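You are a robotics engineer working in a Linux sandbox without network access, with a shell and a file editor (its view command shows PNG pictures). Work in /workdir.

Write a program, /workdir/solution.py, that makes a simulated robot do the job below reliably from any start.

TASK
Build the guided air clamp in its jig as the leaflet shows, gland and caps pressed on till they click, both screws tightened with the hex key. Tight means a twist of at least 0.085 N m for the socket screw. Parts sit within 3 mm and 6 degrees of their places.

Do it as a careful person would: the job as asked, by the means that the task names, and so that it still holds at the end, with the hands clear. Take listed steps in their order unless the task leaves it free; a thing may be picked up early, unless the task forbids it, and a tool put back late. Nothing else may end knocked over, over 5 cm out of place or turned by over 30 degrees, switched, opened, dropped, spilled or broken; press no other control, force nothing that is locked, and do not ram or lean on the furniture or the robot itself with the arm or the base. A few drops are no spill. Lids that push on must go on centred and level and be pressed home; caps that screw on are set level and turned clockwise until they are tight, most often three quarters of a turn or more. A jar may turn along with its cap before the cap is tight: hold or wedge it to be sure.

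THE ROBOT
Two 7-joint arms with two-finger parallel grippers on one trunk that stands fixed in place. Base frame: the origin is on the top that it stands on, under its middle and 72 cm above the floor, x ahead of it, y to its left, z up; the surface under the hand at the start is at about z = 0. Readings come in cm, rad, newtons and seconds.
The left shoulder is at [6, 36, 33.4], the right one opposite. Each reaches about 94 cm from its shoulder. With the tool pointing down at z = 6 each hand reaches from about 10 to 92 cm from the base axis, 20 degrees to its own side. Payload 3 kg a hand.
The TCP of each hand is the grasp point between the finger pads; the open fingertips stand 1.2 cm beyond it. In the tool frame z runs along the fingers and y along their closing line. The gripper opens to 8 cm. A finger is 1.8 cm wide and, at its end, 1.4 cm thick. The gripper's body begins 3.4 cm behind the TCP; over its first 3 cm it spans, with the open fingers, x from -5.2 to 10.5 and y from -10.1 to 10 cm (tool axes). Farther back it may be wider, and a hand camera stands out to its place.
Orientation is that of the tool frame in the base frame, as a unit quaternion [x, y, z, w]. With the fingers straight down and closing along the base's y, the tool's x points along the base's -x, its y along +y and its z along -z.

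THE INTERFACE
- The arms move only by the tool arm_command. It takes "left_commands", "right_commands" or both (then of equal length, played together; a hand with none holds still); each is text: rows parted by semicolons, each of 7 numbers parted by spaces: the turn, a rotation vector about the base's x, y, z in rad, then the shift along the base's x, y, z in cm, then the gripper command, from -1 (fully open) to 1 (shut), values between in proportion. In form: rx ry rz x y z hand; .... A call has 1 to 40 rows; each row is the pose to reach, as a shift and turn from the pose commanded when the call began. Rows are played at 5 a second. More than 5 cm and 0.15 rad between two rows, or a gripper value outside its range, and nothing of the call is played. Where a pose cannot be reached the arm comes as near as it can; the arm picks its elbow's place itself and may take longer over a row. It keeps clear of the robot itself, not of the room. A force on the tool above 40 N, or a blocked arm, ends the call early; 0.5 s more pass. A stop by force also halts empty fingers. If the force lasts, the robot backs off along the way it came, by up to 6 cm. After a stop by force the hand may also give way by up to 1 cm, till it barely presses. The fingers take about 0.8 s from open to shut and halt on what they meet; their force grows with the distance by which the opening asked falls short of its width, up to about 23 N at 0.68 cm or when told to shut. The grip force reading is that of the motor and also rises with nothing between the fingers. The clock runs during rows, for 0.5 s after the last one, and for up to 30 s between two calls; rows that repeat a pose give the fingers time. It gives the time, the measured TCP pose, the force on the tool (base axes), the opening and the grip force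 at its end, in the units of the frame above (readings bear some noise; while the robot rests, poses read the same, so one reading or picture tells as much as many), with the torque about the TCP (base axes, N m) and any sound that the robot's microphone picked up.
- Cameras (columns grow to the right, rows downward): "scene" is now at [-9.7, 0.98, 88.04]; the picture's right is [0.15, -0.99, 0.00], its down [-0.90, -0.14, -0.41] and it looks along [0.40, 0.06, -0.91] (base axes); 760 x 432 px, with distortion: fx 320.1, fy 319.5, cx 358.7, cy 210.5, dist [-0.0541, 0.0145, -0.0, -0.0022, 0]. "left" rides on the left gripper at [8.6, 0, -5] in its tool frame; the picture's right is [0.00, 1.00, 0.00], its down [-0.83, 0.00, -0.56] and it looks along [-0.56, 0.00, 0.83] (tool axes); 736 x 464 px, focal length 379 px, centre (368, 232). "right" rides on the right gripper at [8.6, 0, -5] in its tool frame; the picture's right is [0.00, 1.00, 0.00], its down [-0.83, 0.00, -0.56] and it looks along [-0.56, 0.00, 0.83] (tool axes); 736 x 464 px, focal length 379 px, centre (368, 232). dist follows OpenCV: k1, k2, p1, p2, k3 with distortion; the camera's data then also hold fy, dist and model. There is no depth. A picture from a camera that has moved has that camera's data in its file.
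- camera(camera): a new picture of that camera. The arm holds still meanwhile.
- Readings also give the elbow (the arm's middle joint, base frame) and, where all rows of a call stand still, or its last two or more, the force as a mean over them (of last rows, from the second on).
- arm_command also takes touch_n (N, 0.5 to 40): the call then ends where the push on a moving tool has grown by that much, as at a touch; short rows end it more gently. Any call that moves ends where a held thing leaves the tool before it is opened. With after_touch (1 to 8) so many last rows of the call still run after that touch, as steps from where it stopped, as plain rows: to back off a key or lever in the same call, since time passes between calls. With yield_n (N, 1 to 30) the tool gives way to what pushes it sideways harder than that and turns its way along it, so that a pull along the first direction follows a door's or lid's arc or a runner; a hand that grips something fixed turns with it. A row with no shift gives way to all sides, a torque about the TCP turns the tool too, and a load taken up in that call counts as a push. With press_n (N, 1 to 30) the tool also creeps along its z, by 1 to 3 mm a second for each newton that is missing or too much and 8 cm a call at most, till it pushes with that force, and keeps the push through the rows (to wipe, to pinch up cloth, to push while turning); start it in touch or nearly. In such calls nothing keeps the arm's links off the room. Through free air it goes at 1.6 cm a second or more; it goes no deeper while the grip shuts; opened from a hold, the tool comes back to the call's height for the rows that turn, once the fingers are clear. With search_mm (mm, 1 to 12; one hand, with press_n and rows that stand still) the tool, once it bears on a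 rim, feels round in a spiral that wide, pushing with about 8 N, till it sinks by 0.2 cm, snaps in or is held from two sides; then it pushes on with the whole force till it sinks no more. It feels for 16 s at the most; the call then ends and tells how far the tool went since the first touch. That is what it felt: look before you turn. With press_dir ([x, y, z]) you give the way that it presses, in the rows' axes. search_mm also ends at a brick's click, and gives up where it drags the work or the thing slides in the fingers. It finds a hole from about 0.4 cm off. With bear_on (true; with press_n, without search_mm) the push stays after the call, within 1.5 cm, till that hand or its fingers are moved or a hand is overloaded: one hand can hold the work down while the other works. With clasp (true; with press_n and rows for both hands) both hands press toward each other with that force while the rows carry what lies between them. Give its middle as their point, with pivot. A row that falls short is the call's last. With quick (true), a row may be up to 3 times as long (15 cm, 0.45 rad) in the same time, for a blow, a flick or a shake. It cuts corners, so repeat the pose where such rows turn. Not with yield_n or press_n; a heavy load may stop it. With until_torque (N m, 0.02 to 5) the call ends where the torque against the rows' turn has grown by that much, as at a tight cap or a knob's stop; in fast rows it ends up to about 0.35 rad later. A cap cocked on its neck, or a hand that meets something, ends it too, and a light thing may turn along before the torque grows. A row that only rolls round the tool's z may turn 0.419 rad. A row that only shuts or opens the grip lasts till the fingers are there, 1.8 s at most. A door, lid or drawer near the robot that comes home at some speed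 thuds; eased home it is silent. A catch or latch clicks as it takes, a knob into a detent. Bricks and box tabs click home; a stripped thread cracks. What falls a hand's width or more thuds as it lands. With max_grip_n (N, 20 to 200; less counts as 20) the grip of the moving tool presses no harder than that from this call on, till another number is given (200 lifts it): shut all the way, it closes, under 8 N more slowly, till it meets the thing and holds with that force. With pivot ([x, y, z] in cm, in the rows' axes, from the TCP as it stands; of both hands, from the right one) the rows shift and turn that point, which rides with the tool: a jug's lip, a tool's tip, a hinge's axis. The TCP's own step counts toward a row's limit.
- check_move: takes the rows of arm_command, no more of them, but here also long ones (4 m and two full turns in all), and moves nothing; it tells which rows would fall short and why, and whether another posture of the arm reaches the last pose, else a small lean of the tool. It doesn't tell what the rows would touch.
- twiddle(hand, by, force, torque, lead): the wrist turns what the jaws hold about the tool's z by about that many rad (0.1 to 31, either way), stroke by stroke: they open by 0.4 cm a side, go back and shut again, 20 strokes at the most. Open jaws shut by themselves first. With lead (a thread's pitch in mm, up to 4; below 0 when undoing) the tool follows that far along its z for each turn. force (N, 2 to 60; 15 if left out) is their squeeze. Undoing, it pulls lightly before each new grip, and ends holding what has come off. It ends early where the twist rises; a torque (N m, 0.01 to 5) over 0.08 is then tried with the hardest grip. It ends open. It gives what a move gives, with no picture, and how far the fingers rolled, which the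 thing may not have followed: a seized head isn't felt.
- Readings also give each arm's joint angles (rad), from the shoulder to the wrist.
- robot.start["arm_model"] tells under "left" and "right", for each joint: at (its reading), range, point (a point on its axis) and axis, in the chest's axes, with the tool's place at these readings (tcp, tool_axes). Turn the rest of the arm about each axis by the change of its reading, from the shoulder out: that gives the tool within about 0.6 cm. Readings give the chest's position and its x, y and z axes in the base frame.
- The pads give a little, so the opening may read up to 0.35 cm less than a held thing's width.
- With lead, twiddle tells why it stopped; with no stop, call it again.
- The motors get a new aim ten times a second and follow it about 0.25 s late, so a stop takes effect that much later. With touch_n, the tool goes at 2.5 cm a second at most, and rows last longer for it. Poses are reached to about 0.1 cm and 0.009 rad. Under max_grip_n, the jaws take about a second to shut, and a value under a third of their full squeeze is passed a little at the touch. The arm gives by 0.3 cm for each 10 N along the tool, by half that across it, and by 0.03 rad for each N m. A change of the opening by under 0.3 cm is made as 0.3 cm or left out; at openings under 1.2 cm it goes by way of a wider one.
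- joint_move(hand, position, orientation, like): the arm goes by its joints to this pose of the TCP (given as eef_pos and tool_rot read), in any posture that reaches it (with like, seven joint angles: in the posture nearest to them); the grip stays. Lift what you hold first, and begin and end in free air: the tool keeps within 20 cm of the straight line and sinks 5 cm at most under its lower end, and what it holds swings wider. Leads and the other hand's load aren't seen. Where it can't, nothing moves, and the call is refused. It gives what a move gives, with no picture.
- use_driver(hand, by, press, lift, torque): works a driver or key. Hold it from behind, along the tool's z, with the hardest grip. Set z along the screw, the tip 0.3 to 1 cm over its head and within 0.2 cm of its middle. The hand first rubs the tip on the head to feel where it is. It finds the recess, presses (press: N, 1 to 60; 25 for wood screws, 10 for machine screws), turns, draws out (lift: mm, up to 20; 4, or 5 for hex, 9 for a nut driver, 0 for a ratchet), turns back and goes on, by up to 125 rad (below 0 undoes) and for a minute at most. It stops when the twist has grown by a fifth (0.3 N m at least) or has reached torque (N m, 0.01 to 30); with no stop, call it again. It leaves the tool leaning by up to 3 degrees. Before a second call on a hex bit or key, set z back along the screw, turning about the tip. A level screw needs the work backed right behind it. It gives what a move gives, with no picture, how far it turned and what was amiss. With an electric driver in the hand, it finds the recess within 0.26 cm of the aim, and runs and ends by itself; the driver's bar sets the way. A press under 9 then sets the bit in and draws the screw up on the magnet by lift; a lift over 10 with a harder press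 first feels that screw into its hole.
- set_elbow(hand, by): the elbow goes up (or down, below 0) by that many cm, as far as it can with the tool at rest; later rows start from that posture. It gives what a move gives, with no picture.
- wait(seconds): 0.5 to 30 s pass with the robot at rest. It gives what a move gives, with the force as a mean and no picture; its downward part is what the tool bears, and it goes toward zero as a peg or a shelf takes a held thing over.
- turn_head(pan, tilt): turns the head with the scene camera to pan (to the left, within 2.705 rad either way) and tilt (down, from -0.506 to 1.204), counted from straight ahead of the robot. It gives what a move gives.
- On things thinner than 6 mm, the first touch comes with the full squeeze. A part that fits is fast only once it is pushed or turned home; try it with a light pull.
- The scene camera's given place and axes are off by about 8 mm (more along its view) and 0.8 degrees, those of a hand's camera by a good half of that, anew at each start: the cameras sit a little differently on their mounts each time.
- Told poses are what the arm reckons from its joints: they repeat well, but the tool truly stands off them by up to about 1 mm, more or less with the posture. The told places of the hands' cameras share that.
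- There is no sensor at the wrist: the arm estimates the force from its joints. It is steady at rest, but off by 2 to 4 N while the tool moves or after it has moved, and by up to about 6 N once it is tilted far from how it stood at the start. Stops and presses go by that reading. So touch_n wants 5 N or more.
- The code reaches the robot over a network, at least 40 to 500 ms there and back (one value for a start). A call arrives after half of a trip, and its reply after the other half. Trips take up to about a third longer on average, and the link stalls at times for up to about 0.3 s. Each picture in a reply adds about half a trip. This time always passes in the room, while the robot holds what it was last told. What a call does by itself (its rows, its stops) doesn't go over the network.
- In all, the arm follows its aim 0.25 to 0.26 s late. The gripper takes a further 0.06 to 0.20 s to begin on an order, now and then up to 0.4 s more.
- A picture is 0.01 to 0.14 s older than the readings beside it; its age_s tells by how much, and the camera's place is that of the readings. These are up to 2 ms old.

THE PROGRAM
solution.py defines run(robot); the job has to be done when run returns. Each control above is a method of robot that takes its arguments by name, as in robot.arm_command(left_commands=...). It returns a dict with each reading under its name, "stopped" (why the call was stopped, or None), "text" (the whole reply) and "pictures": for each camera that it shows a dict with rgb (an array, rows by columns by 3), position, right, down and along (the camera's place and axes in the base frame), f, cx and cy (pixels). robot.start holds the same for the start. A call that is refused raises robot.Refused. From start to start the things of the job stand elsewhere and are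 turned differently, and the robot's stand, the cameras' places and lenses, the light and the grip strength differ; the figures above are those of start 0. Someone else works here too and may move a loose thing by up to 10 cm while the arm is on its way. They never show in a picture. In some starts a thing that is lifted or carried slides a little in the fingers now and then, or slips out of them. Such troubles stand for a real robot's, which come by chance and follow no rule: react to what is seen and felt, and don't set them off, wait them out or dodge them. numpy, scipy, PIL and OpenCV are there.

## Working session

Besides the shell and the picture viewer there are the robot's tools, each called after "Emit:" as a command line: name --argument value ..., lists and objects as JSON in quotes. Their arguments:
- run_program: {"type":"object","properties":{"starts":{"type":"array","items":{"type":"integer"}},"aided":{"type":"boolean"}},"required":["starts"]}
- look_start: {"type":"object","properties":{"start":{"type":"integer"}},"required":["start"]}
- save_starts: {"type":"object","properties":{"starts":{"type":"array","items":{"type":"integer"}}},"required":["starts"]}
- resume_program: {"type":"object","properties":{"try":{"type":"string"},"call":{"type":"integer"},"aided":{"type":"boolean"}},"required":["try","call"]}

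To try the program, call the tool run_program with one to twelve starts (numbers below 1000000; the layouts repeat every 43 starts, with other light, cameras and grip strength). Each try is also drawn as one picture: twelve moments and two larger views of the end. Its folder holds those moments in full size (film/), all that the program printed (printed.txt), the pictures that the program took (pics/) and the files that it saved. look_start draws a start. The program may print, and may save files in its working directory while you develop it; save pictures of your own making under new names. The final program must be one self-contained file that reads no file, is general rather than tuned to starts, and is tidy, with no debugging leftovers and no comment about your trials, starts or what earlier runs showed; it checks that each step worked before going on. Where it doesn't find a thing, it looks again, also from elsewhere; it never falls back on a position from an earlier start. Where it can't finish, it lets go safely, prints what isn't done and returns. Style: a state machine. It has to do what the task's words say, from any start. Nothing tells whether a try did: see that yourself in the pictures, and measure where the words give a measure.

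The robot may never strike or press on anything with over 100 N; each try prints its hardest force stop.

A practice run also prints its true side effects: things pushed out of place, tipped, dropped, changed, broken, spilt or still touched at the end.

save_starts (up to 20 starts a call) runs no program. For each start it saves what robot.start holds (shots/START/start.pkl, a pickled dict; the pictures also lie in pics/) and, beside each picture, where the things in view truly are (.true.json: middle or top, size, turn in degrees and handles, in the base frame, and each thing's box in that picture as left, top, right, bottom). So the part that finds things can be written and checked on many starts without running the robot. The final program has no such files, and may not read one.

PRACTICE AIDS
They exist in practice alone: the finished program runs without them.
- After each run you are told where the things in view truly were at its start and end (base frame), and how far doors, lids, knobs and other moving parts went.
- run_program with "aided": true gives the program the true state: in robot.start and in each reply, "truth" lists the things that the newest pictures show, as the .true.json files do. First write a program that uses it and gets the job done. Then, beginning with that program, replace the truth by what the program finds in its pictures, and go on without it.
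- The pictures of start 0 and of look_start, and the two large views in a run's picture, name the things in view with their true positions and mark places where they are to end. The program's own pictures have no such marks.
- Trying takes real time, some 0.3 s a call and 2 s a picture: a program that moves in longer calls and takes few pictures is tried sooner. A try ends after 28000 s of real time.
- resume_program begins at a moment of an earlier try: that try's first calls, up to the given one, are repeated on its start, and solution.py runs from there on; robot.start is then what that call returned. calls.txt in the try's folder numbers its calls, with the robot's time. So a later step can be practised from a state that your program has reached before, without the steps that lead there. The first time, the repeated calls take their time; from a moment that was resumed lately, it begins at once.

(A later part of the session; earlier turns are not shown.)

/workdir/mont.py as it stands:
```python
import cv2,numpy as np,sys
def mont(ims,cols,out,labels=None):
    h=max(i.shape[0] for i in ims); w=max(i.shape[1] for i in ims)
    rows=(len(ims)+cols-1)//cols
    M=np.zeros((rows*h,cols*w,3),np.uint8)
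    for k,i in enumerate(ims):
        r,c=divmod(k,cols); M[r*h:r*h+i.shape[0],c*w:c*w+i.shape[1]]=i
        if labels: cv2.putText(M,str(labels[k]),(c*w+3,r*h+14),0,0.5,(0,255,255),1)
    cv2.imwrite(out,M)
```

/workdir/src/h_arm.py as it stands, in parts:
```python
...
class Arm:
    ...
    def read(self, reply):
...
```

```bash
cd /workdir && cat src/j_room.py src/h_arm.py
```

```text
# ---------------------------------------------------------------- the room

KIT = {"key": 1, "rod rack": 1, "bush rack": 1, "screw rack": 1, "key holder": 1, "body": 1, "block": 1, "plate": 1,
       "seal": 1, "gland": 1, "piston": 1, "ring": 1, "cap": 3, "bush": 2, "screw": 2}


def camera_at(eye, yaw, tilt):
    axes = tool_axes(yaw, tilt)
    return frame(np.asarray(eye) - axes @ CAMERA[:3, 3], axes)


def fit_edges(views, kind, pose, reaches=(8, 6, 4, 3, 2, 1.5), shift=0.4, lift=0.03, lean=None):
    """The pose at which a thing's edges fit the views, and the share of them that was found."""
    shape, standing = SHAPES[kind], abs(pose[2, 2]) > 0.97
    lean = lean or (1e-5 if standing else 0.004 if kind == "key" else 0.03)
    spread = [shift, shift, lift, lean, lean, 1e-5 if standing and kind in ROUNDS else 0.06]
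    middle = UP * shape.height / 2
    values, share, _ = align(lambda change: [(view, shape, nudge(pose, change, middle), view.pose) for view in views],
                             spread, reaches)
    return nudge(pose, values, middle), share


def calibrate(views, jig):
    """How a hand camera sits, where the jig is and how well that fits, from views of the jig from several sides."""
    def unpack(values):
        return frame(guess + values[:3], turn(values[3:6])), nudge(jig, np.r_[values[6:9], 0, 0, values[9]])

    def scene(values):
        mount, pose = unpack(values)
        return [(view, SHAPES["jig"], pose, view.told @ mount) for view in views]

    fits = []
    for guess in np.vstack([np.zeros(3), 0.6 * np.eye(3)[::-1], -0.6 * np.eye(3)[::-1]]):
        values, share, _ = align(scene, [0.5] * 3 + [0.01] * 3 + [0.4, 0.4, 0.05, 0.015],
                                 (16, 12, 8, 6, 4, 3, 2, 2, 1.5, 1.5))
        fits.append((*unpack(values), share))
        if share > 0.78:
            break
    return max(fits, key=lambda fit: fit[2])


class Room:
    """What is known of the table and the things on it, and how the arms get about and look round."""

    def __init__(self, robot):
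        self.robot = robot
        self.arms = [Arm(robot, side) for side in SIDES]
        self.active = self.arms[0]
        self.things = [Thing("mast", np.eye(4))]
        self.things += [Thing("arm base", upright(*arm.chain.base[:2])) for arm in self.arms]
        self.table = None
        self.dead_ends = []  # places that parts had to be dragged from

    def all(self, kind):
        return [thing for thing in self.things if thing.kind == kind]

    def others(self, *left_out):
        return [thing for thing in self.things if thing not in left_out]

    def add(self, kind, pose):
        self.things.append(Thing(kind, pose))
        return self.things[-1]

    # Getting about

    def gaps(self, arm, joints):
        """Room round the arm and its load in each posture."""
        balls = [HAND[::5], [(0, y, -0.8, 2.2) for y in np.linspace(-1, 1, 3) * (arm.opening / 2 + 0.5)]]
        if arm.held:
            balls.append(carried(arm.in_hand[None], cover(arm.held.shape.solids, 2, 0.3))[0])
        hand = carried(arm.chain.forward(joints)[0], np.vstack(balls))
        balls = np.concatenate([hand, link_balls(arm.chain, joints)], 1)
        obstacles = [thing for thing in self.others(arm.held) if thing.kind not in ROBOT]
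        return np.min([clearance(balls, obstacles, 3), (balls[..., 2] - balls[..., 3]).min(1),
                       clearance(hand, self.things[:3]) + 2], 0)

    def roomy(self, arm, stops):
        """Whether the way through the postures keeps well off all things, except where it starts and ends."""
        path = np.vstack([np.linspace(start, end, 2 + int(np.abs(end - start).max() / 0.02))
                          for start, end in zip(stops, stops[1:])])
        gaps, track = self.gaps(arm, path), arm.chain.forward(path)[0][:, :3, 3]
        needs = [gaps[end] - 0.2 + 0.15 * np.linalg.norm(track - track[end], axis=1) for end in (0, -1)]
        return (gaps > np.minimum(np.minimum(*needs), 2.7)).all()

    def go(self, arm, pose, joints):
        """Takes the lowest way with room to a pose; a way that the robot refuses is left for the next one."""
        middle = frame((36, 20 * arm.sign, 42), tool_axes(0, 0))
        for lift, detour in ((0, False), (10, False), (20, False), (20, True)):
            ends = [raised(end, np.clip(42 - end[2, 3], 0, lift)) for end in (arm.pose, pose)]
            postures = list(arm.chain.solve(ends, np.array([arm.joints, joints]), 20)[0])
            if detour:
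                ends.insert(1, middle)
                postures.insert(1, arm.chain.solve([middle])[0][0])
            stops = [arm.joints] + postures + [joints]
            if not detour and not self.roomy(arm, stops):
                continue
            try:
                if ends[0][2, 3] > arm.pose[2, 3] + 1:
                    arm.move(ends[0], 4)
                for end, posture in zip(ends[1:], postures[1:]):
                    arm.glide(end, posture)
                if ends[-1][2, 3] > pose[2, 3] + 0.01:
                    arm.glide(pose, joints)
                return True
            except self.robot.Refused:
                continue
        return False

    def park(self, arm):
        pose = frame((-26, 76 * arm.sign, 46), tool_axes(2.25 * arm.sign, 0))
        if np.linalg.norm(arm.pose[:3, 3] - pose[:3, 3]) > 3 and not self.go(arm, pose, arm.chain.solve([pose])[0][0]):
            raise Trouble("the %s arm cannot get out of the way" % arm.side)

    def travel(self, arm, pose, joints):
        for other in self.arms:
            if other is not arm:
                self.park(other)
        self.active = arm
        return self.go(arm, pose, joints)

    # Looking round

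    def look_from(self, arms, poses, costs=0.0):
        """A view from the best of the tool poses that an arm can take, or None."""
        options = []
        for arm in arms if len(poses) else ():
            joints, margins = arm.chain.solve(poses)
            balls = np.concatenate([carried(np.array(poses), HAND[::5]), link_balls(arm.chain, joints)], 1)
            good = (margins > 0.15) & (self.gaps(arm, joints) > 1.5) & (clearance(balls, self.things[:3]) > 0)
            good &= balls[..., 0].min(1) > 6
            effort = costs + 0.6 * np.abs(joints - arm.joints).max(1) + 3 * (arm is not self.active)
            options += [(effort[i], arm, poses[i], joints[i]) for i in np.flatnonzero(good)]
        for _, arm, pose, joints in sorted(options, key=lambda option: option[0])[:9:3]:
            if self.travel(arm, pose, joints):
                if arm.width < 8:
                    arm.grip(8)
                return arm.look()
        return None

    def look_at(self, point, aside=(0, 0), height=26.0):
        """A view of a point from about so high and so far aside of it, or None."""
        wish = np.r_[point[:2] + aside, height]
        shifts = [np.zeros(3)] + [turn(UP * k * np.pi / 3) @ (reach, 0, 0) for reach in (6, 13) for k in range(6)]
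        poses, costs = [], []
        for shift, lift, yaw, tilt in itertools.product(shifts, (0, 9), np.arange(8) * np.pi / 4, (0.1, 0.4, 0.75)):
            pose = camera_at(wish + shift + UP * lift, yaw, tilt)
            x, y, z = apply(inverse(pose @ CAMERA), point)
            if abs(x) < 0.55 * z and -0.33 * z < y < 0.12 * z:
                poses.append(pose)
                costs.append(0.3 * (np.linalg.norm(shift) + lift))
        return self.look_from(sorted(self.arms, key=lambda arm: arm is not self.active), poses, np.array(costs))

    def screen(self, view, *left_out):
        """Tells the view what may hide a thing."""
        view.screens = [(thing.shape.solids, thing.pose) for thing in self.others(*left_out) if thing.shape.height < 15
                        and apart(thing.pose[:3, 3], left_out[0].pose[:3, 3]) < 14]
        return view

    def finder(self, kind, views, *left_out):
        return Finder(kind, views, self.others(*left_out), self.table)

    def overview(self, height):
        views = []
        for arm in self.arms:
            for x, y, yaw, tilt in ((44, 14, 0, 30), (44, 50, 0, 30), (24, 54, 40, 38), (18, 12, -40, 30)):
                pose = camera_at((x, y * arm.sign, height), np.radians(yaw * arm.sign), np.radians(tilt))
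                if self.travel(arm, pose, arm.chain.solve([pose])[0][0]):
                    views.append(arm.look())
        return views

    def views_of_jig(self, arm, jig):
        bearing = np.arctan2(*(jig.middle - arm.chain.base)[1::-1])
        views = []
        for yaw, tilt, x, y in ((0, 35, 0, 7), (0, 5, 0, -6), (60, 35, -3, -7), (-70, 30, 3, 6),
                                (-150, 35, 0, -5), (-150, 5, 0, 6)):
            poses, costs = [], []
            for more, height in itertools.product((0, -20, 20, -45, 45, -80, 80), (19, 25)):
                heading = bearing + np.radians(yaw * arm.sign + more)
                camera = frame(UP * height, tool_axes(heading, np.radians(tilt))) @ CAMERA
                aim = jig.middle + turn(UP * heading) @ (x, y, 0)
                eye = aim + camera[:3, 2] * (camera[2, 3] - aim[2]) / camera[2, 2]
                poses.append(camera_at(eye, heading, np.radians(tilt)))
                costs.append(abs(more) / 10 + (height - 19) / 2)
            views.append(self.look_from([arm], poses, np.array(costs)))
        return [view for view in views if view]

    def matches(self, finder, point, reach=np.inf):
        """Matches for a thing that may lie any way on the table or on a thing near a point, or stand in a rack."""
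        if finder.kind not in ROLLS:
            return distinct(finder.search(near=point, reach=reach))
        near = [thing for thing in self.things if thing.standing and thing.shape.height < 10
                and apart(thing.middle, point) < thing.shape.radius + 20]
        tops = {round(thing.pose[2, 3] + centre[2] + half[2], 1) for thing in near
                for _, centre, half in thing.shape.solids if half[0] > 1.1}
        held = [(finder.score(pose), pose) for pose in in_holes(finder.kind, self.things)
                if apart(pose[:3, 3], point) < reach]
        return distinct(finder.search(ROLLS[finder.kind], sorted(tops | {0.0}), point, reach) + held)

    def examine(self, kind, point):
        """The pose of a thing near a point, from three close views; None if it is not there."""
        bearing = np.arctan2(*((36, 0) - point[:2])[::-1])
        views = [self.look_at(point, turn(UP * (bearing + angle))[:2, 0] * 9) for angle in (-2, 0, 2)]
        views = [view for view in views if view]
        return self.identify(kind, views, point) if views else None

    def identify(self, kind, views, point):
        finder = self.finder(kind, views)
        matches = [match for match in self.matches(finder, point, 12) if match[0] > 0.25][:10]
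        leans = [None] * len(matches)
        if kind in ROLLS:
            matches += [finder.climb(pose, 0.5, range(6)) for _, pose in matches[:3]]
            leans += [0.06] * 3
        results = []
        for (score, pose), lean in zip(matches, leans):
            for view in views:
                self.screen(view, Thing(kind, pose))
            pose, share = fit_edges(views, kind, pose, (5, 4, 3, 2, 1.5), 0.2, 0.2 if lean else 0.03, lean)
            score = finder.score(pose)
            lowest = apply(pose, np.vstack(SHAPES[kind].corners))[:, 2].min()
            if min(score, share) > 0.38 and score + share > 0.95 and lowest > -0.2:
                results.append((score + share - 0.12 * bool(lean), pose))
        return max(results, key=lambda result: result[0])[1] if results else None

    def seek(self, kind, near, views=(), looks=24):
        """Looks for a thing, first near a point and then wherever the table has been seen least."""
        outline = self.table[:, :2].astype(np.float32)
        spots = np.array([(x, y, 0.0) for x in range(-2, 72, 4) for y in range(-90, 91, 4)
                          if cv2.pointPolygonTest(outline, (x, y), False) > 0])
        spots = spots[clearance(np.c_[spots, np.zeros(len(spots))][:, None], self.things) > -1.5]
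        seen, checked, views = np.linalg.norm(spots - near, axis=1) / 40, [], list(views)
        for _ in range(looks):
            if not views:
                target = spots[seen.argmin()]
                seen[np.linalg.norm(spots - target, axis=1) < 7] += 1
                views = [view for view in [self.look_at(target, height=34)] if view]
            for view in views:
                pixels = view.project(spots)
                shown = np.flatnonzero(view.inside(pixels, 30))
                columns, rows = pixels[shown].astype(int).T
                seen[shown[unexplained(view, self.things, self.table)[rows, columns] != UNSEEN]] += 0.7
            for score, pose in self.matches(self.finder(kind, views), near)[:4]:
                point = Thing(kind, pose).middle
                if score > 0.33 and all(apart(point, other) > 4 for other in checked):
                    checked.append(point)
                    pose = self.examine(kind, point)
                    if pose is not None:
                        return self.add(kind, pose)
            views = []
        return None

    def take_stock(self, views):
        """Enters the things that the views show clearly; returns the kinds that are left."""
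        missing = [kind for kind, count in KIT.items() for _ in range(count - len(self.all(kind)))]
        for least in (0.75, 0.62, 0.55):
            for kind in list(missing):
                matches = self.finder(kind, views).search(levels=(SOCKET,) if kind == "key" else (0.0,))
                if not matches or matches[0][0] < least:
                    continue
                score, pose = matches[0]
                rivals = [other for other in set(missing) if other != kind and PAINTS[other][0] == PAINTS[kind][0]]
                if all(match[0] < score for other in rivals if other != "key"
                       for match in self.finder(other, views).search(near=pose[:3, 3], reach=3)):
                    missing.remove(kind)
                    self.settle(self.add(kind, pose), views)
        return missing

    def settle(self, thing, views):
        """Fits a thing's edges in the views that show most of it; the body's outline does not tell its front."""
        def shown(view):
            distance = np.linalg.norm(view.pose[:3, 3] - thing.middle)
            return trace(self.screen(view, thing), thing.shape, thing.pose)[2].sum() / distance ** 0.5

        views = sorted(views, key=shown)[-3:]
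        starts = [thing.pose]
        if thing.kind == "body":
            finder = self.finder("body", views, thing)
            starts += [finder.climb(spun(thing.pose, k * np.pi / 2), 0.7, (0, 1, 5))[1] for k in (1, 2, 3)]
        fits = [fit_edges(views, thing.kind, start, (5, 4, 3, 2), 0.25) for start in starts]
        pose, share = max(fits, key=lambda fit: fit[1])
        if share > 0.5 or thing.kind == "body":
            thing.pose = pose

    @staticmethod
    def gone(view, things):
        """The loose things in whose place the view shows the bare table."""
        return [thing for thing in things if not (thing.kind == "rod" and thing.standing)
                and view.inside(view.project(thing.middle), 20)
                and colour_share(view, TABLE, thing.kind, thing.pose) > 0.7]


# ------------------------------------------------------------------ motion

class Trouble(Exception):
    """A step cannot go on as planned."""


class Dropped(Trouble):
    """The part has left the fingers."""


def between(start, goal, shares):
    spin = turn_vector(goal[:3, :3] @ start[:3, :3].T)
    return [frame(start[:3, 3] + share * (goal[:3, 3] - start[:3, 3]), turn(share * spin) @ start[:3, :3])
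            for share in shares]


class Arm:
    def __init__(self, robot, side):
        self.robot, self.side = robot, side
        self.sign = 1 if side == "left" else -1
        start = robot.start
        self.chain = Chain(start["arm_model"][side], frame(start["chest position"], np.array(start["chest axes"]).T))
        self.mount = np.eye(4)  # how the camera truly sits, from where it is told to be
        self.width = 8.0
        self.held, self.in_hand = None, None
        self.shunned, self.sounds = [], []
        self.read(start)

    def read(self, reply):
        self.pose = frame(reply[self.side + "_eef_pos"], Rotation.from_quat(reply[self.side + "_tool_rot"]).as_matrix())
        self.joints = np.array(reply[self.side + "_joint angles"])
        self.opening = reply[self.side + "_gripper_width"]
        self.twist = reply[self.side + "_ft_torque"][2]
        self.stopped = reply["stopped"] or ""
        self.sounds.append(str(reply.get("heard", "")))
        if self.held and ("left the tool" in self.stopped or self.opening < 0.25):
            raise Dropped("the %s slipped out" % self.held.kind)

    @property
    def load(self):
        """Pose of the held part."""
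        return self.pose @ self.in_hand

    @property
    def free_turn(self):
        """How far the wrist can still turn anticlockwise, seen from above."""
        chain = self.chain
        return (self.joints[6] - chain.low[6] if chain.mirror > 0 else chain.high[6] - self.joints[6]) - 0.2

    def holding_at(self, pose):
        """The tool pose that puts the held part at a pose."""
        return pose @ inverse(self.in_hand)

    def shuns(self, pose):
        """Whether the pose is like one that the arm has failed at."""
        return any(np.linalg.norm(pose[:3, 3] - other[:3, 3]) < 2.5 and np.trace(pose[:3, :3] @ other[:3, :3].T) > 2.95
                   for other in self.shunned)

    def rows(self, poses):
        grip = 1 - self.width / 4
        rows = [np.r_[turn_vector(pose[:3, :3] @ self.pose[:3, :3].T), pose[:3, 3] - self.pose[:3, 3], grip]
                for pose in poses]
        return {self.side + "_commands": ";".join(" ".join("%.4f" % value for value in row) for row in rows)}

    def reaches(self, goal):
        reply = self.robot.check_move(**self.rows(between(self.pose, goal, (0.3, 0.6, 0.8, 1))))
        return "would fall short" not in reply["text"]

    def play(self, poses, **options):
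        """Moves through the poses; tells whether nothing stopped the move."""
        self.read(self.robot.arm_command(**self.rows(poses), **options))
        return not self.stopped

    def move(self, goal, step=3.0, **options):
        """A straight move that starts and ends gently."""
        spin = np.linalg.norm(turn_vector(goal[:3, :3] @ self.pose[:3, :3].T))
        length = np.linalg.norm(goal[:3, 3] - self.pose[:3, 3])
        count = int(np.clip(np.ceil(1.5 * max(length / step, spin / 0.12)), 1, 39))
        shares = np.arange(1, count + 1) / count
        return self.play(between(self.pose, goal, shares ** 2 * (3 - 2 * shares)) + [goal], **options)

    def feel(self, goal, touch=6.0, step=0.12):
        """A slow straight move that ends at a touch."""
        count = int(np.clip(np.ceil(np.linalg.norm(goal[:3, 3] - self.pose[:3, 3]) / step), 1, 40))
        return self.play(between(self.pose, goal, np.arange(1, count + 1) / count), touch_n=touch)

    def press(self, force, rows=10, **options):
        self.play([self.pose] * rows, press_n=force, press_dir=[0, 0, -1], **options)

    def rise(self, height):
        return self.move(raised(self.pose, height))

    def grip(self, width):
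        self.width = float(np.clip(width, 0, 8))
        self.play([self.pose] * 3)

    def swing(self, pose, joints):
        self.read(self.robot.joint_move(hand=self.side, position=pose[:3, 3].tolist(), like=joints.tolist(),
                                        orientation=Rotation.from_matrix(pose[:3, :3]).as_quat().tolist()))
        if self.stopped:
            raise Trouble("the %s arm was stopped on its way" % self.side)

    def glide(self, pose, joints):
        """Follows the straight line in joint space, in pieces that are nearly straight for the tool too."""
        for pieces in (1, 2, 3, 4):
            path = np.linspace(self.joints, joints, 8 * pieces + 1)
            tools = self.chain.forward(path)[0]
            tracks = [tools[8 * k:8 * k + 9, :3, 3] for k in range(pieces)]
            if all(np.linalg.norm(track - np.linspace(track[0], track[-1], 9), axis=1).max() < 16
                   and track[:, 2].min() > track[::8, 2].min() - 4 for track in tracks):
                break
        for k in range(8, 8 * pieces, 8):
            self.swing(tools[k], path[k])
        self.swing(pose, joints)

    def look(self):
        return View(self.robot.camera(camera=self.side)["pictures"][self.side], self.mount, self.opening, self.side)
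```

```bash
cd /workdir && cat > pm.py <<'E'
import sys,glob,cv2
exec(open('mont.py').read())
run=sys.argv[1]; sc=float(sys.argv[3]) if len(sys.argv)>3 else .5
fs=sorted(glob.glob(f'runs/{run}/pics/*.png'))
if '-' in sys.argv[2]:
    a,b=map(int,sys.argv[2].split('-')); fs=[f for f in fs if a<=int(f.split('/')[-1][:3])<=b]
else: fs=[f for i in sys.argv[2].split(',') for f in fs if int(f.split('/')[-1][:3])==int(i)]
ims=[cv2.resize(cv2.imread(f),None,fx=sc,fy=sc,interpolation=cv2.INTER_AREA) for f in fs]
mont(ims,int(1500//ims[0].shape[1]),sys.argv[4] if len(sys.argv)>4 else 'v/a.png',[f.split('/')[-1][:-4] for f in fs])
E
sed -n '375,470p' runs/071_start305/calls.txt | awk '{printf "%s %s %s; ", $1,$2,substr($4,1,3)}'; python pm.py 071_start305 440-510 .4 v/a.png; python pm.py 071_start371 251-311 .4 v/b.png; cat runs/071_start371/pics/251_left.json; head -3 runs/071_start371/calls.txt; cat off.py t3.py | head -80
```

```text
375 840.9 arm; 376 843.8 arm; 377 845.1 arm; 378 845.3 cam; 379 847.3 arm; 380 853.9 joi; 381 854.3 che; 382 854.5 cam; 383 862.2 arm; 384 862.5 cam; 385 864.2 arm; 386 865.9 arm; 387 867.4 arm; 388 870.4 arm; 389 872.4 joi; 390 872.7 che; 391 874.2 arm; 392 874.5 cam; 393 876.0 arm; 394 879.7 arm; 395 882.5 arm; 396 885.0 arm; 397 886.4 arm; 398 886.7 cam; 399 888.7 arm; 400 892.1 joi; 401 895.5 joi; 402 899.5 joi; 403 902.6 joi; 404 902.8 che; 405 903.0 cam; 406 911.0 arm; 407 911.2 cam; 408 912.4 arm; 409 916.0 arm; 410 918.0 arm; 411 919.2 arm; 412 921.5 arm; 413 924.4 arm; 414 926.4 joi; 415 926.6 che; 416 929.2 arm; 417 929.4 cam; 418 931.4 arm; 419 932.6 arm; 420 935.2 arm; 421 941.5 arm; 422 942.8 arm; 423 945.5 arm; 424 946.8 arm; 425 949.4 arm; 426 950.9 arm; 427 953.1 arm; 428 954.4 arm; 429 956.0 arm; 430 957.3 arm; 431 958.7 arm; 432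 958.9 cam; 433 960.5 arm; 434 961.7 arm; 435 964.1 arm; 436 981.2 arm; 437 987.1 arm; 438 988.4 arm; 439 989.9 arm; 440 990.1 cam; 441 992.0 arm; 442 993.1 arm; 443 995.2 arm; 444 1008.5 arm; 445 1013.6 arm; 446 1014.9 arm; 447 1017.1 arm; 448 1019.2 joi; 449 1019.4 che; 450 1022.2 arm; 451 1022.4 cam; 452 1023.7 arm; 453 1025.5 arm; 454 1026.9 arm; 455 1031.2 arm; 456 1032.6 arm; 457 1032.8 cam; 458 1035.7 arm; 459 1037.2 joi; 460 1037.5 cam; 461 1039.5 joi; 462 1039.7 cam; 463 1041.5 joi; 464 1041.8 cam; 465 1043.9 joi; 466 1044.1 cam; 467 1046.7 joi; 468 1047.0 cam; 469 1049.0 joi; 470 1049.3 cam; {"position": [31.88, 2.52, 24.43], "right": [0.8635, 0.5043, -0.0006], "down": [0.4891, -0.837, 0.2456], "along": [0.1234, -0.2124, -0.9694], "f": 379.4, "cx": 368.0, "cy": 232.0, "age_s": 0.101}1 2.2 s arm_command
2 3.6 s arm_command
3 6.2 s joint_move
exec(open('plantest.py').read().split("if __name__")[0])
def load(f):
    S=pickle.load(open(f,'rb')); room=Room.__new__(Room); room.arms=arms; room.things=[]; room.dead_ends=[]; room.table=S['table']; room.active=arms[S['active']]
    for k,p,ft in S['things']: room.add(k,p).fitted=ft
    for a in arms: a.shunned=[]
    return room,room.all('jig')[0].pose@BODY_IN_JIG,leaflet_steps()[-S['left']]
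import sys
exec(open('off.py').read())
for f in sys.argv[1:]:
    room,B,step=load('runs/'+f); P=Planner(room); W=[t for t in room.all(step.kind) if not t.fitted]; t0=time.time(); out=[]
    for k in range(5):
        p=P.toward(W,B@step.seat)
        if not p: out.append('NONE picks %d'%len(P.picks(W[0],True))); break
        out.append(f"{p.arm.side} c{p.cost:.1f} tilt {np.degrees(np.arcsin(p.pick.tool[2,0])):.0f}>{np.degrees(np.arcsin(p.place.tool[2,0])):.0f} z{p.place.part[2,2]:.2f} {'seat' if p.seated else p.place.part[:2,3].round()}")
        if p.seated: break
        p.thing.pose=p.place.part
    print(f,step.kind,round(time.time()-t0),out)
```

View /workdir/v/a.png

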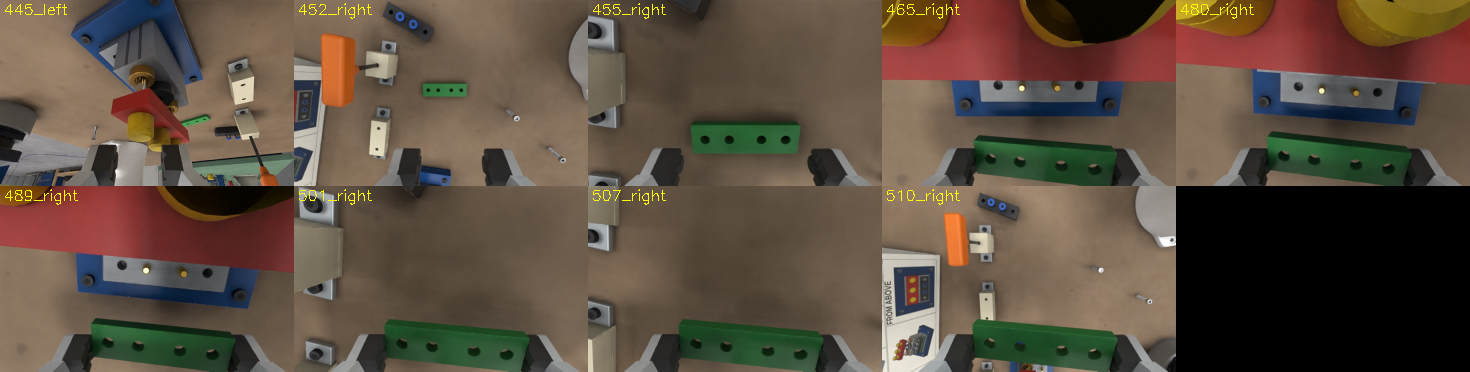

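View /workdir/v/b.png

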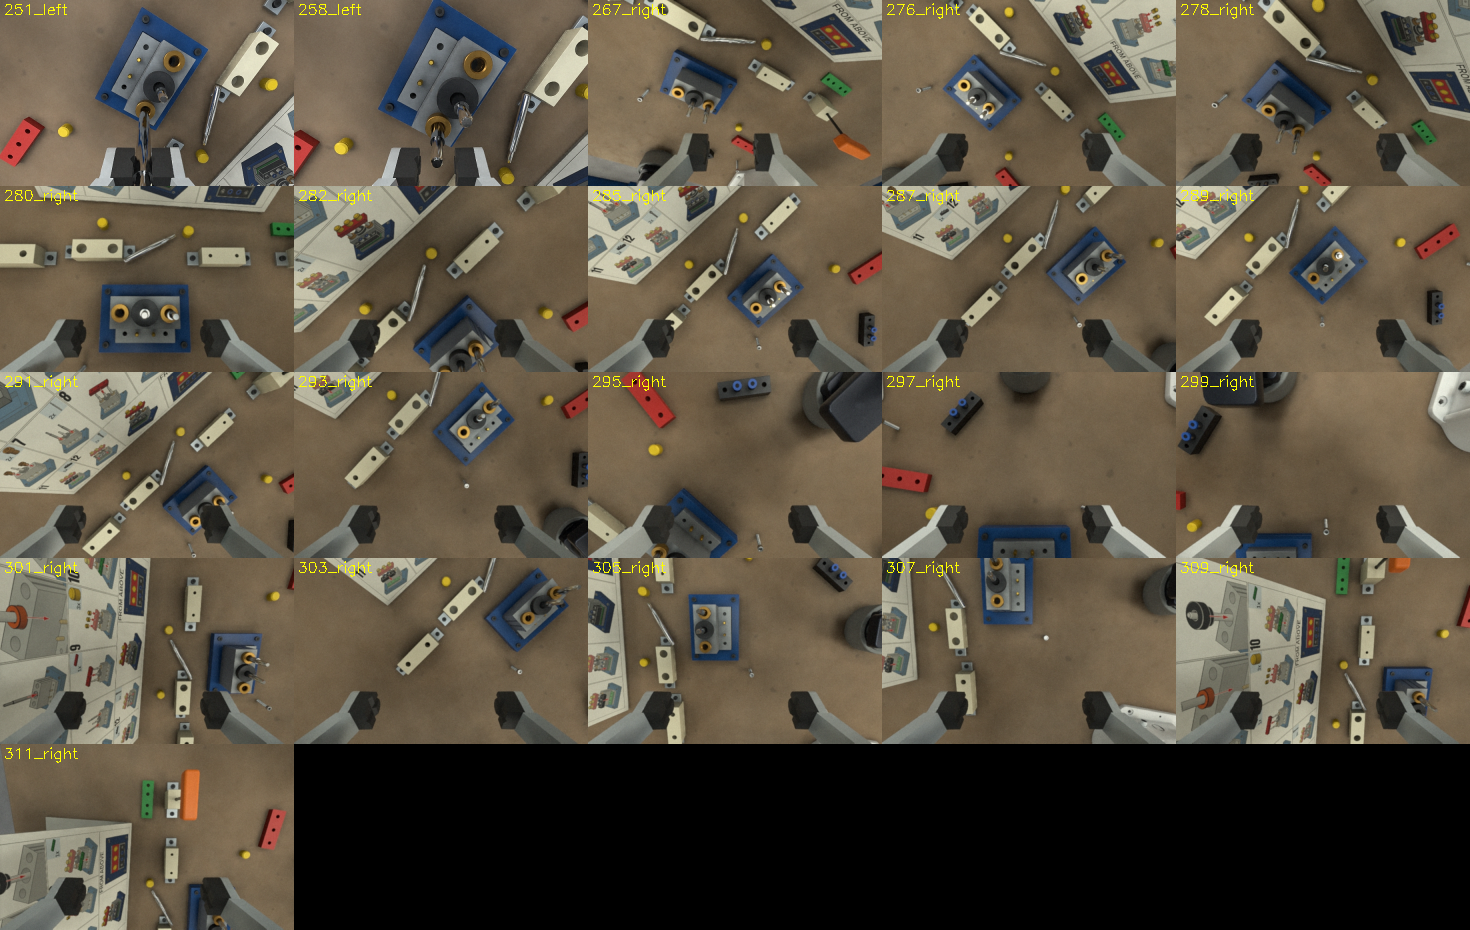

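```bash
cd /workdir && python pm.py 071_start305 455,465,480,501 1.0 v/a.png; for f in 455 465 480 489 501; do cat runs/071_start305/pics/${f}_right.json; echo; done; grep -n -i "seal" src/[a-j]*.py | cut -c1-220; cat x_wedge.py; cat src/g_plan.py
```

```text
{"position": [34.29, -30.1, 11.23], "right": [-0.9865, -0.164, -0.0009], "down": [-0.1591, 0.9554, 0.2491], "along": [-0.04, 0.2458, -0.9685], "f": 379.4, "cx": 368.0, "cy": 232.0, "age_s": 0.055}
{"position": [33.99, -0.02, 14.52], "right": [-0.0057, -1.0, 0.0019], "down": [-0.968, 0.006, 0.2507], "along": [-0.2507, -0.0004, -0.968], "f": 379.4, "cx": 368.0, "cy": 232.0, "age_s": 0.033}
{"position": [33.67, 0.2, 14.79], "right": [0.0669, -0.9975, -0.0232], "down": [-0.9763, -0.0702, 0.2049], "along": [-0.206, 0.009, -0.9785], "f": 379.4, "cx": 368.0, "cy": 232.0, "age_s": 0.032}
{"position": [33.79, -0.09, 13.95], "right": [0.0727, -0.995, -0.0678], "down": [-0.96, -0.0882, 0.2655], "along": [-0.2701, 0.0458, -0.9617], "f": 379.4, "cx": 368.0, "cy": 232.0, "age_s": 0.05}
{"position": [34.01, -30.18, 11.1], "right": [-0.9733, -0.2136, -0.0837], "down": [-0.2286, 0.9339, 0.2746], "along": [0.0195, 0.2864, -0.9579], "f": 379.4, "cx": 368.0, "cy": 232.0, "age_s": 0.053}
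src/d_parts.py:35:    "seal": Shape([box(0, 0, 7.97, 2.36, 0, 0.66)], holes([-3, -1.2, 1.2, 3], 0, 0.7, 0.66)),
src/d_parts.py:62:         "bush": (0, 180, 90, 78.5), "rod": (0, 90), "plate": (0, 90), "cap": (0, 180, 90), "seal": (0, 90),
src/f_room.py:25:        return self.kind in ("seal", "plate") and abs(self.pose[2, 2]) < 0.3
src/g_plan.py:26:    "seal": [Site(7.97, 0, 0.66, 0.08, 2.36, axis=0, shifts=(0.25,), tilts=range(20, 46, 5)),
src/g_plan.py:34:FOLDS = {"body": 1, "plate": 2, "seal": 2, "block": 2, "key": 2}
src/i_find.py:10:PAINTS = {"jig": [BLUE], "body": [GREY], "block": [GREY, BLUE], "plate": [RED], "seal": [GREEN], "gland": [GREY],
src/j_room.py:6:       "seal": 1, "gland": 1, "piston": 1, "ring": 1, "cap": 3, "bush": 2, "screw": 2}
exec_one=Job.choose
def _c(job):
    if len(job.steps)<STATE['left']: raise SystemExit
    return exec_one(job)
Job.choose=_c
_so=Job.slide_off
N=[0]
def so(job,away):
    # wedge the seal: turn the open hand against the pins
    arm=job.arm; N[0]+=1
    if N[0]==1:
        load=arm.load; arm.move(nudge(arm.pose,np.r_[0,0,0,UP*0.15],arm.in_hand[:3,3]),touch_n=25); arm.in_hand=inverse(arm.pose)@spun(load,0.05)
        log('WEDGED',arm.opening,D['reply'][arm.side+'_force'],D['reply'][arm.side+'_ft_torque'])
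    _so(job,away)
Job.slide_off=so


class Site:
    """Two opposite faces to hold a part by: their distance, the heights and the length that they span,
    and the fingertips' height on the standing part. The faces lie across the given axis of the part; for its top
    and bottom, foot and top count along y."""

    def __init__(self, width, foot, top, tip, length=0.0, y=0.0, axis=1, shifts=(0, -0.4, 0.4),
                 tilts=range(-20, 61, 10), spare=False, cost=0.0):
        self.width, self.foot, self.top, self.tip, self.length, self.y = width, foot, top, tip, length, y
        self.axis, self.shifts, self.tilts, self.spare, self.cost = axis, shifts, tilts, spare, cost
        along = np.linspace(-length / 2, length / 2, 1 + int(length / 0.3))
        self.points = np.array([((0, y + u, v), (u, y, v), (u, v, tip))[axis] for u in along
                                for v in np.arange(foot + 0.025, top, 0.05)])


SITES = {
    "body": [Site(4, 3.2, 6, 3.7, 8.8, y=1.3, shifts=(0, -1.2, 1.2))],
    "piston": [Site(1, 1.3, 8.2, 6.4), Site(2.42, 0, 1.3, 0.15, spare=True)],
    "ring": [Site(2.3, 0, 0.95, 0.28)],
    "gland": [Site(3.3, 0.9, 1.8, 1.02), Site(2.4, 0, 0.9, 0.1, spare=True)],
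    "bush": [Site(2.13, 1.6, 2.5, 1.72), Site(1.48, 0, 1.6, 0.1, spare=True)],
    "rod": [Site(1, 0, 8.2, 6.5)],
    "plate": [Site(3, 0, 1.2, 0.15, 8.8, shifts=(0, -1.5, 1.5)), Site(1.2, -1.5, 1.5, 0.6, 8.8, axis=2, spare=True)],
    "cap": [Site(1.8, 0, 1.27, 0.18)],
    "seal": [Site(7.97, 0, 0.66, 0.08, 2.36, axis=0, shifts=(0.25,), tilts=range(20, 46, 5)),
             Site(2.36, 0, 0.66, 0.1, 7.97, spare=True), Site(0.66, -1.18, 1.18, 0.33, 7.97, axis=2, spare=True)],
    "block": [Site(3.45, 1.8, 3, 1.92, axis=0), Site(2.4, 0, 1.8, 0.4, 8, spare=True)],
    "screw": [Site(1, 3.2, 3.8, 2.75)],
    "key": [Site(1.92, 12.3, 14.05, 12.25, 6.3, shifts=(0,), tilts=(0,)),
            Site(6.32, 12.15, 14.05, 12.25, 1.9, axis=0, shifts=(0,), tilts=(0,), cost=4),
            Site(0.55, 7.9, 10.4, 8, axis=0, spare=True, cost=4)],
}
FOLDS = {"body": 1, "plate": 2, "seal": 2, "block": 2, "key": 2}
ROBOT = ("mast", "arm base")
ROUND = 24
HOVER = 18.0


class Grip:
    """The tool's pose in a part's frame."""

    def __init__(self, width, tool, cost, opening, spare):
        self.width, self.tool, self.cost, self.spare = width, tool, cost, spare
        self.opening = min(8.0, opening)
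        self.fingers = cover(finger_solids(self.opening), 0.5, 0.05)


def spun(pose, angle):
    return pose @ upright(0, 0, 0, angle)


def grips_on(thing, floor, spare=False):
    """Grips with a level closing line on the part as it lies. Spare ones are only good for moving it: they may be
    far from its middle or askew. Fingers that are no wider than the part do not come off it on the bare table."""
    pose, grips = thing.pose, []
    for site in SITES[thing.kind]:
        closing = pose[:3, site.axis]
        if abs(closing[2]) > 0.3 or site.spare and not spare or site.width > 7 and (spare or not thing.standing):
            continue
        spots, tilts, tips = [(shift, 0) for shift in site.shifts], site.tilts, [pose[2, 3] + site.tip]
        middle = apply(pose, (0, site.y, max((site.foot + site.top) / 2, site.tip + 0.6 * (site.top > 8))))
        if spare or not thing.standing:
            spots, tilts = [(0.35 * k, 0) for k in range(-3, 4)], range(-50, 71, 10 - 5 * spare)
            tips.append(tips[0] + 0.25)
        if spare and site.length > 3:
            spots = [(shift, 0) for shift in np.linspace(-1, 1, 9) * (site.length / 2 - 0.1)]
            spots += [(0, skew) for skew in (-0.8, -0.45, 0.45, 0.8) if site.top < 2]
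        if not thing.standing:
            tips = {max(floor + 0.1, middle[2] - depth) for depth in (0.9, 0.5, 0.1)[:2 + spare]}
        bearing = np.arctan2(-closing[0], closing[1])
        yaws = (bearing, bearing + np.pi)[:1 + (thing.kind == "body" or not thing.plumb)]
        for yaw, tilt, (shift, skew), tip in itertools.product(yaws, np.radians(tilts), spots, tips):
            height = tip + 1.2 * np.cos(tilt) + 0.9 * abs(np.sin(tilt))
            tool = frame((middle[0] + shift * np.cos(yaw), middle[1] + shift * np.sin(yaw), height),
                         tool_axes(yaw + skew, tilt))
            span = site.width / np.cos(skew) + 3 * abs(np.tan(skew))
            points = apply(inverse(tool) @ pose, site.points)
            points = points[(np.abs(points[:, 0]) < 0.88) & (np.abs(points[:, 2] - 0.28) < 0.92)]
            held = np.linalg.norm(np.ptp(points, axis=0)) + 0.05 if len(points) else 0
            shut = carried(tool[None], cover(finger_solids(span + 0.3), 0.5, 0.05))
            if held > (0.33 if spare else 0.42) and clearance(shut, [thing])[0] > 0:
                cost = site.cost + 1.2 * abs(shift) + 10 * abs(skew) + abs(tilt - 0.4)
                cost += 3 * max(0, 0.7 - held) + 2 * (tip - min(tips))
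                grips += [Grip(site.width, inverse(pose) @ tool, cost + extra, span + play, spare)
                          for play, extra in ((0.9, 0), (0.45, 1))[:1 + spare]]
    return grips


class Stance:
    """One way for an arm to have a part, at a given pose of the part, in a grip."""

    def __init__(self, arm, grip, part, above, cost, cramped):
        self.arm, self.grip, self.part, self.above, self.cost, self.cramped = arm, grip, part, above, cost, cramped
        self.tool = part @ grip.tool
        self.hover = hover_over(self.tool, grip)


def hover_over(tool, grip):
    """The tool raised till the hand and the part are clear of everything but the leaflet."""
    return raised(tool, max(6.0, HOVER + max(2.5, grip.tool[2, 3]) - tool[2, 3]))


def stances(arms, kind, parts, grips, others):
    """All ways, sorted by cost, to reach straight down to a part at one of the poses.

    The robot keeps clear of itself, so a way that may come too near it only costs more."""
    free, parts = [], np.array(parts)
    body = [thing for thing in others if thing.kind in ROBOT]
    things = [thing for thing in others if thing.kind not in ROBOT]
    for grip in grips:
        tools = parts @ grip.tool
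        over_table = (apply(tools[0], HAND[:, :3])[:, 2] - HAND[:, 3]).min() + 0.2 * grip.spare
        if tools[0, 2, 2] > -0.3 or over_table < 0 or apply(tools[0], grip.fingers[:, :3])[:, 2].min() < 0.03:
            continue
        hand, fingers = carried(tools, HAND), carried(tools, grip.fingers)
        gaps = np.minimum(clearance(hand, things), min(over_table, clearance(hand[:1], [Thing(kind, parts[0])])[0]))
        gaps[clearance(fingers, things, 0.1) <= 0] = 0
        good = gaps > 0
        if good.any():
            gaps = np.minimum(gaps[good], clearance(fingers[good] + (0, 0, 0.5, 0), things))
            nears = 3 * np.minimum(clearance(hand[good], body), clearance(fingers[good], body) + 0.5)
            free += [(grip, part, gap, near) for part, gap, near in zip(parts[good], gaps, nears) if near > -3]
    found = []
    for arm in arms if free else ():
        tools = np.array([part @ grip.tool for grip, part, _, _ in free])
        joints, margins = arm.chain.solve(tools)
        good = [i for i in np.flatnonzero(margins > 0.03) if not arm.shuns(tools[i])]
        if not good:
            continue
        midway, middle = arm.chain.solve([raised(tools[i], 8) for i in good], joints[good], 12)
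        above, upper = arm.chain.solve([hover_over(tools[i], free[i][0]) for i in good], midway, 12)
        margins = np.min([margins[good], middle, upper], 0)
        links, raised_links = link_balls(arm.chain, joints[good]), link_balls(arm.chain, above)
        shoulder = np.linalg.norm(raised_links[..., :3] - arm.chain.base * (1, -1, 1), axis=2) - raised_links[..., 3]
        own = np.min([clearance(links[:, :6], body, 3.0), clearance(links, body[:1], 3.0), shoulder.min(1) - 11.5], 0)
        blind = clearance(carried(tools[good], SIGHT), things) < 0
        spaces = clearance(links, things, 3.0)
        for i, posture, margin, space, near, hid in zip(good, above, margins, spaces, own, blind):
            grip, part, gap, near = *free[i][:3], min(near, free[i][3])
            if margin >= 0 and gap > 0 and space > 0 and near > -3:
                cost = 3 * max(0, 1 - gap / 0.6) ** 2 + 3 * max(0, 1 - margin / 0.5) ** 2
                cost += (1 - space / 3) ** 2 + 2 * (1 - near / 3) ** 2 + 1.5 * hid
                cramped = margin < 0.08 or near < 0
                found.append(Stance(arm, grip, part, posture, cost + 4 * cramped, cramped))
    return sorted(found, key=lambda stance: stance.cost)


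class Plan:
    """A pick and a place with the same arm and grip; seated tells a place in the work from one on the table."""

    def __init__(self, thing, pick, place, seated):
        self.thing, self.pick, self.place, self.seated = thing, pick, place, seated
        self.arm, self.grip = pick.arm, pick.grip
        self.cramped = pick.cramped or place.cramped
        self.cost = pick.cost + place.cost + pick.grip.cost + 0.15 * np.abs(pick.above - place.above).max()


def ways_to_put(kind, sideways):
    """Poses of a part put down over the origin, standing or on its side, on the table or let go just above it."""
    poses = [frame(UP * height) for height in (0, 0.35, 0.7) if kind != "key"]
    for roll in (roll for roll in ROLLS[kind][::-1] if sideways and 0 < roll < 180):
        rest = resting(kind, roll)
        rest = shifted(rest, Thing(kind, rest).middle * (-1, -1, 0))
        poses += [raised(spun(rest, angle + np.pi / 2 * (kind in ROUNDS)), height)
                  for height in (0, 0.7) for angle in (0, np.pi)]
    return poses


class Planner:
    def __init__(self, room):
        self.arms, self.things, self.table, self.others = room.arms, room.things, room.table, room.others
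        self.dead_ends = room.dead_ends

    def loose(self, *left_out):
        return [thing for thing in self.others(*left_out) if thing.kind in SITES and not thing.fitted]

    def picks(self, thing, spare=False, others=None):
        others = others or self.others(thing)
        if thing.kind in ROUNDS and not thing.standing:
            thing.pose = spun(thing.pose, np.arctan2(thing.pose[2, 1], thing.pose[2, 0]))
        floor = 0 if thing.standing else floor_at(thing.middle, others)
        folds = FOLDS.get(thing.kind, ROUND if thing.standing else 8) if thing.plumb else 1
        parts = [spun(thing.pose, 2 * np.pi * k / folds) for k in range(folds)]
        return stances(self.arms, thing.kind, parts, grips_on(thing, floor, spare), others)

    def pair(self, thing, picks, parts, seated):
        """The cheapest plan from one of the picks to one of the part's poses."""
        groups = {}
        grips = list({pick.grip: None for pick in sorted(picks, key=lambda pick: pick.cost + pick.grip.cost)})
        for first in range(0, len(grips), 30):
            arms = [arm for arm in self.arms if any(pick.arm is arm for pick in picks)]
            for place in stances(arms, thing.kind, parts, grips[first:first + 30], self.others(thing)):
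                groups.setdefault((place.arm, place.grip), []).append(place)
            plans = [Plan(thing, pick, place, seated) for pick in picks
                     for place in groups.get((pick.arm, pick.grip), [])[:8]]
            if plans:
                return min(plans, key=lambda plan: plan.cost)
        return None

    def direct(self, thing, seat):
        folds = FOLDS.get(thing.kind, ROUND)
        plays = (0, -0.35, 0.35) if thing.kind == "key" and not thing.standing else (0,)
        parts = [spun(seat, 2 * np.pi * k / folds + play) for k in range(folds) for play in plays]
        return self.pair(thing, self.picks(thing), parts, True)

    def free_spots(self, thing, size, arm):
        """A few places on the table with room all round, well apart, the near ones first."""
        spots = np.array([(x, y, 0.0) for x in range(16, 60, 2) for y in range(-70, 71, 2)])
        outline = self.table[:, :2].astype(np.float32)
        spots = spots[[cv2.pointPolygonTest(outline, tuple(spot[:2]), True) > 9 for spot in spots]]
        others = self.others(thing)
        low = clearance(np.c_[spots, np.full(len(spots), size)][:, None], others, 4)
        high = clearance(np.c_[spots + UP * 12, np.full(len(spots), 5)][:, None], others, 7)
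        reach = np.linalg.norm(spots[:, :2] - arm.chain.base[:2], axis=1)
        costs = 0.03 * np.linalg.norm(spots - thing.pose[:3, 3], axis=1) + 0.08 * np.maximum(np.abs(reach - 40) - 10, 0)
        chosen = []
        for i in np.argsort(costs - low - 0.5 * high):
            if len(chosen) < 3 and low[i] > 1 and all(np.linalg.norm(spots[i] - other) > 10 for other in chosen):
                chosen.append(spots[i])
        return chosen

    @staticmethod
    def supposing(thing, pose, question):
        """The answer to a question if the thing were at a pose."""
        true, thing.pose = thing.pose, pose
        answer = question()
        thing.pose = true
        return answer

    def aside(self, thing, useful=lambda plan: True, sideways=True):
        """A plan that puts the part on a free spot, in a way that proves useful with the part there."""
        picks = self.picks(thing, spare=True)
        for rest, arm in itertools.product(ways_to_put(thing.kind, sideways), {pick.arm: None for pick in picks}):
            lying = rest[2, 2] < 0.9
            for x, y, _ in self.free_spots(thing, max(thing.shape.radius, lying * thing.shape.height / 2), arm):
                parts = [upright(x, y, 0, yaw) @ rest for yaw in np.arange(12) * np.pi / 6]
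                for _ in range(4 if lying or thing.kind not in ROUNDS else 1):
                    plan = self.pair(thing, [pick for pick in picks if pick.arm is arm], parts, False)
                    if not plan:
                        break
                    if self.supposing(thing, plan.place.part, lambda: useful(plan)):
                        return plan
                    parts = [part for part in parts if np.abs(part - plan.place.part)[:3, :3].max() > 0.6]
                    if not parts:
                        break
        return None

    def drag(self, thing):
        """A plan that draws a part into the open with the shut fingertips on its top, if possible to where it can
        be picked up."""
        others, corners = self.others(thing), apply(thing.pose, np.vstack(thing.shape.corners))
        top = corners[corners[:, 2] > corners[:, 2].max() - 0.25]
        spots = [np.r_[top.mean(0)[:2], top[:, 2].max() + 0.1]]
        ways = [turn(UP * k * np.pi / 4)[:, 0] for k in range(8)]
        if thing.kind in ROUNDS and not thing.plumb:
            ways = [unit(thing.pose[:3, 2] * (1, 1, 0)) * sign for sign in (-1, 1)]  # any other way it would roll
            spots += [spots[0] + way * 0.4 * np.ptp(top @ way) for way in ways]
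        grips = [Grip(0, inverse(thing.pose) @ frame(spot, tool_axes(yaw, tilt)) @ frame((x, 0, -1.2)),
                      abs(x) + abs(tilt) + 0.3 * apart(spot, spots[0]), 0, True)
                 for spot in spots for yaw in np.arange(24) * np.pi / 12
                 for tilt, x in ((0, 0), (0, 0.6), (0, -0.6), (-0.3, -0.8), (0.3, 0.8), (0.6, 0.8), (0.9, 0.8))]
        tracks = [np.array([shifted(thing.pose, way * length) for length in np.linspace(1, reach, 7)])
                  for way in ways for reach in (4, 7, 11, 15)
                  if all(apart(thing.middle + way * reach, point) > 2.5 for point in self.dead_ends)]
        tracks.sort(key=lambda track: -clearance(carried(track, cover(thing.shape.solids, 0.8, 0.3)), others, 5).sum())
        picks, plans = stances(self.arms, thing.kind, [thing.pose], grips, others), []
        for track in tracks[:16]:
            free = [pick for pick in picks
                    if clearance(carried(track @ pick.grip.tool, pick.grip.fingers), others).min() > 0]
            plans.append(self.pair(thing, free, track[-1:], False))
            if plans[-1] and self.supposing(thing, track[-1], lambda: self.picks(thing, True)):
                return plans[-1]
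        return next(filter(None, plans), None)

    def way(self, wanted, seat):
        """A plan that seats one of the wanted parts or, where that is safer, first puts it down elsewhere."""
        def leads_on(plan):
            if plan.thing.on_edge:
                return True
            onward = plan.cost < limit and self.direct(plan.thing, seat)
            if onward:
                return plan.cost + onward.cost < limit and not (choosy and onward.cramped)
            return not (best or choosy or plan.thing.standing) and self.aside(plan.thing, sideways=False)

        plans = [self.direct(thing, seat) for thing in wanted]
        best = min(filter(None, plans), key=lambda plan: plan.cost, default=None)
        if best and not best.cramped:
            return best
        limit = best.cost - 1 if best else np.inf
        for choosy, thing in itertools.product((True,) if best else (True, False), wanted):
            if thing.kind != "key" or not thing.standing:
                plan = self.aside(thing, leads_on, sideways=not (best or thing.standing and thing.kind not in ROUNDS))
                if plan:
                    return plan
        return best

    def clearing(self, clamp):
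        """A plan that moves a part away before the growing clamp shuts it in, if there is such a part."""
        def free(thing):
            return any(not pick.cramped for pick in self.picks(thing, True, self.others(*self.loose()) + [clamp]))

        for thing in self.loose():
            if thing.kind not in ("body", "rod", "key") and apart(thing.middle, clamp.middle) < 14 and not free(thing):
                plan = self.aside(thing, lambda plan: not plan.cramped and free(plan.thing), sideways=False)
                if plan:
                    return plan
        return None

    def toward(self, wanted, seat):
        """The next plan on the way to seating one of the wanted parts; it may move a part that is in the way."""
        loose = self.loose(*wanted)
        space = carried(seat[None], cover(wanted[0].shape.solids, 0.8, 0.3))
        for thing in loose:
            if clearance(space, [thing])[0] < 0:
                return self.aside(thing)
        plan = self.way(wanted, seat)
        for other in loose:
            near = min(apart(other.middle, pose[:3, 3]) for pose in [seat] + [thing.pose for thing in wanted])
            if not plan and near < 15 and other.kind not in ("rod", "key") \
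                    and self.supposing(other, frame((0, 0, -50)), lambda: self.way(wanted, seat)):
                plan = self.aside(other, lambda _: self.way(wanted, seat), sideways=False)
        steady = [thing for thing in wanted if not thing.standing or thing.middle[2] < 3]
        return plan or next(filter(None, map(self.drag, steady)), None)
```

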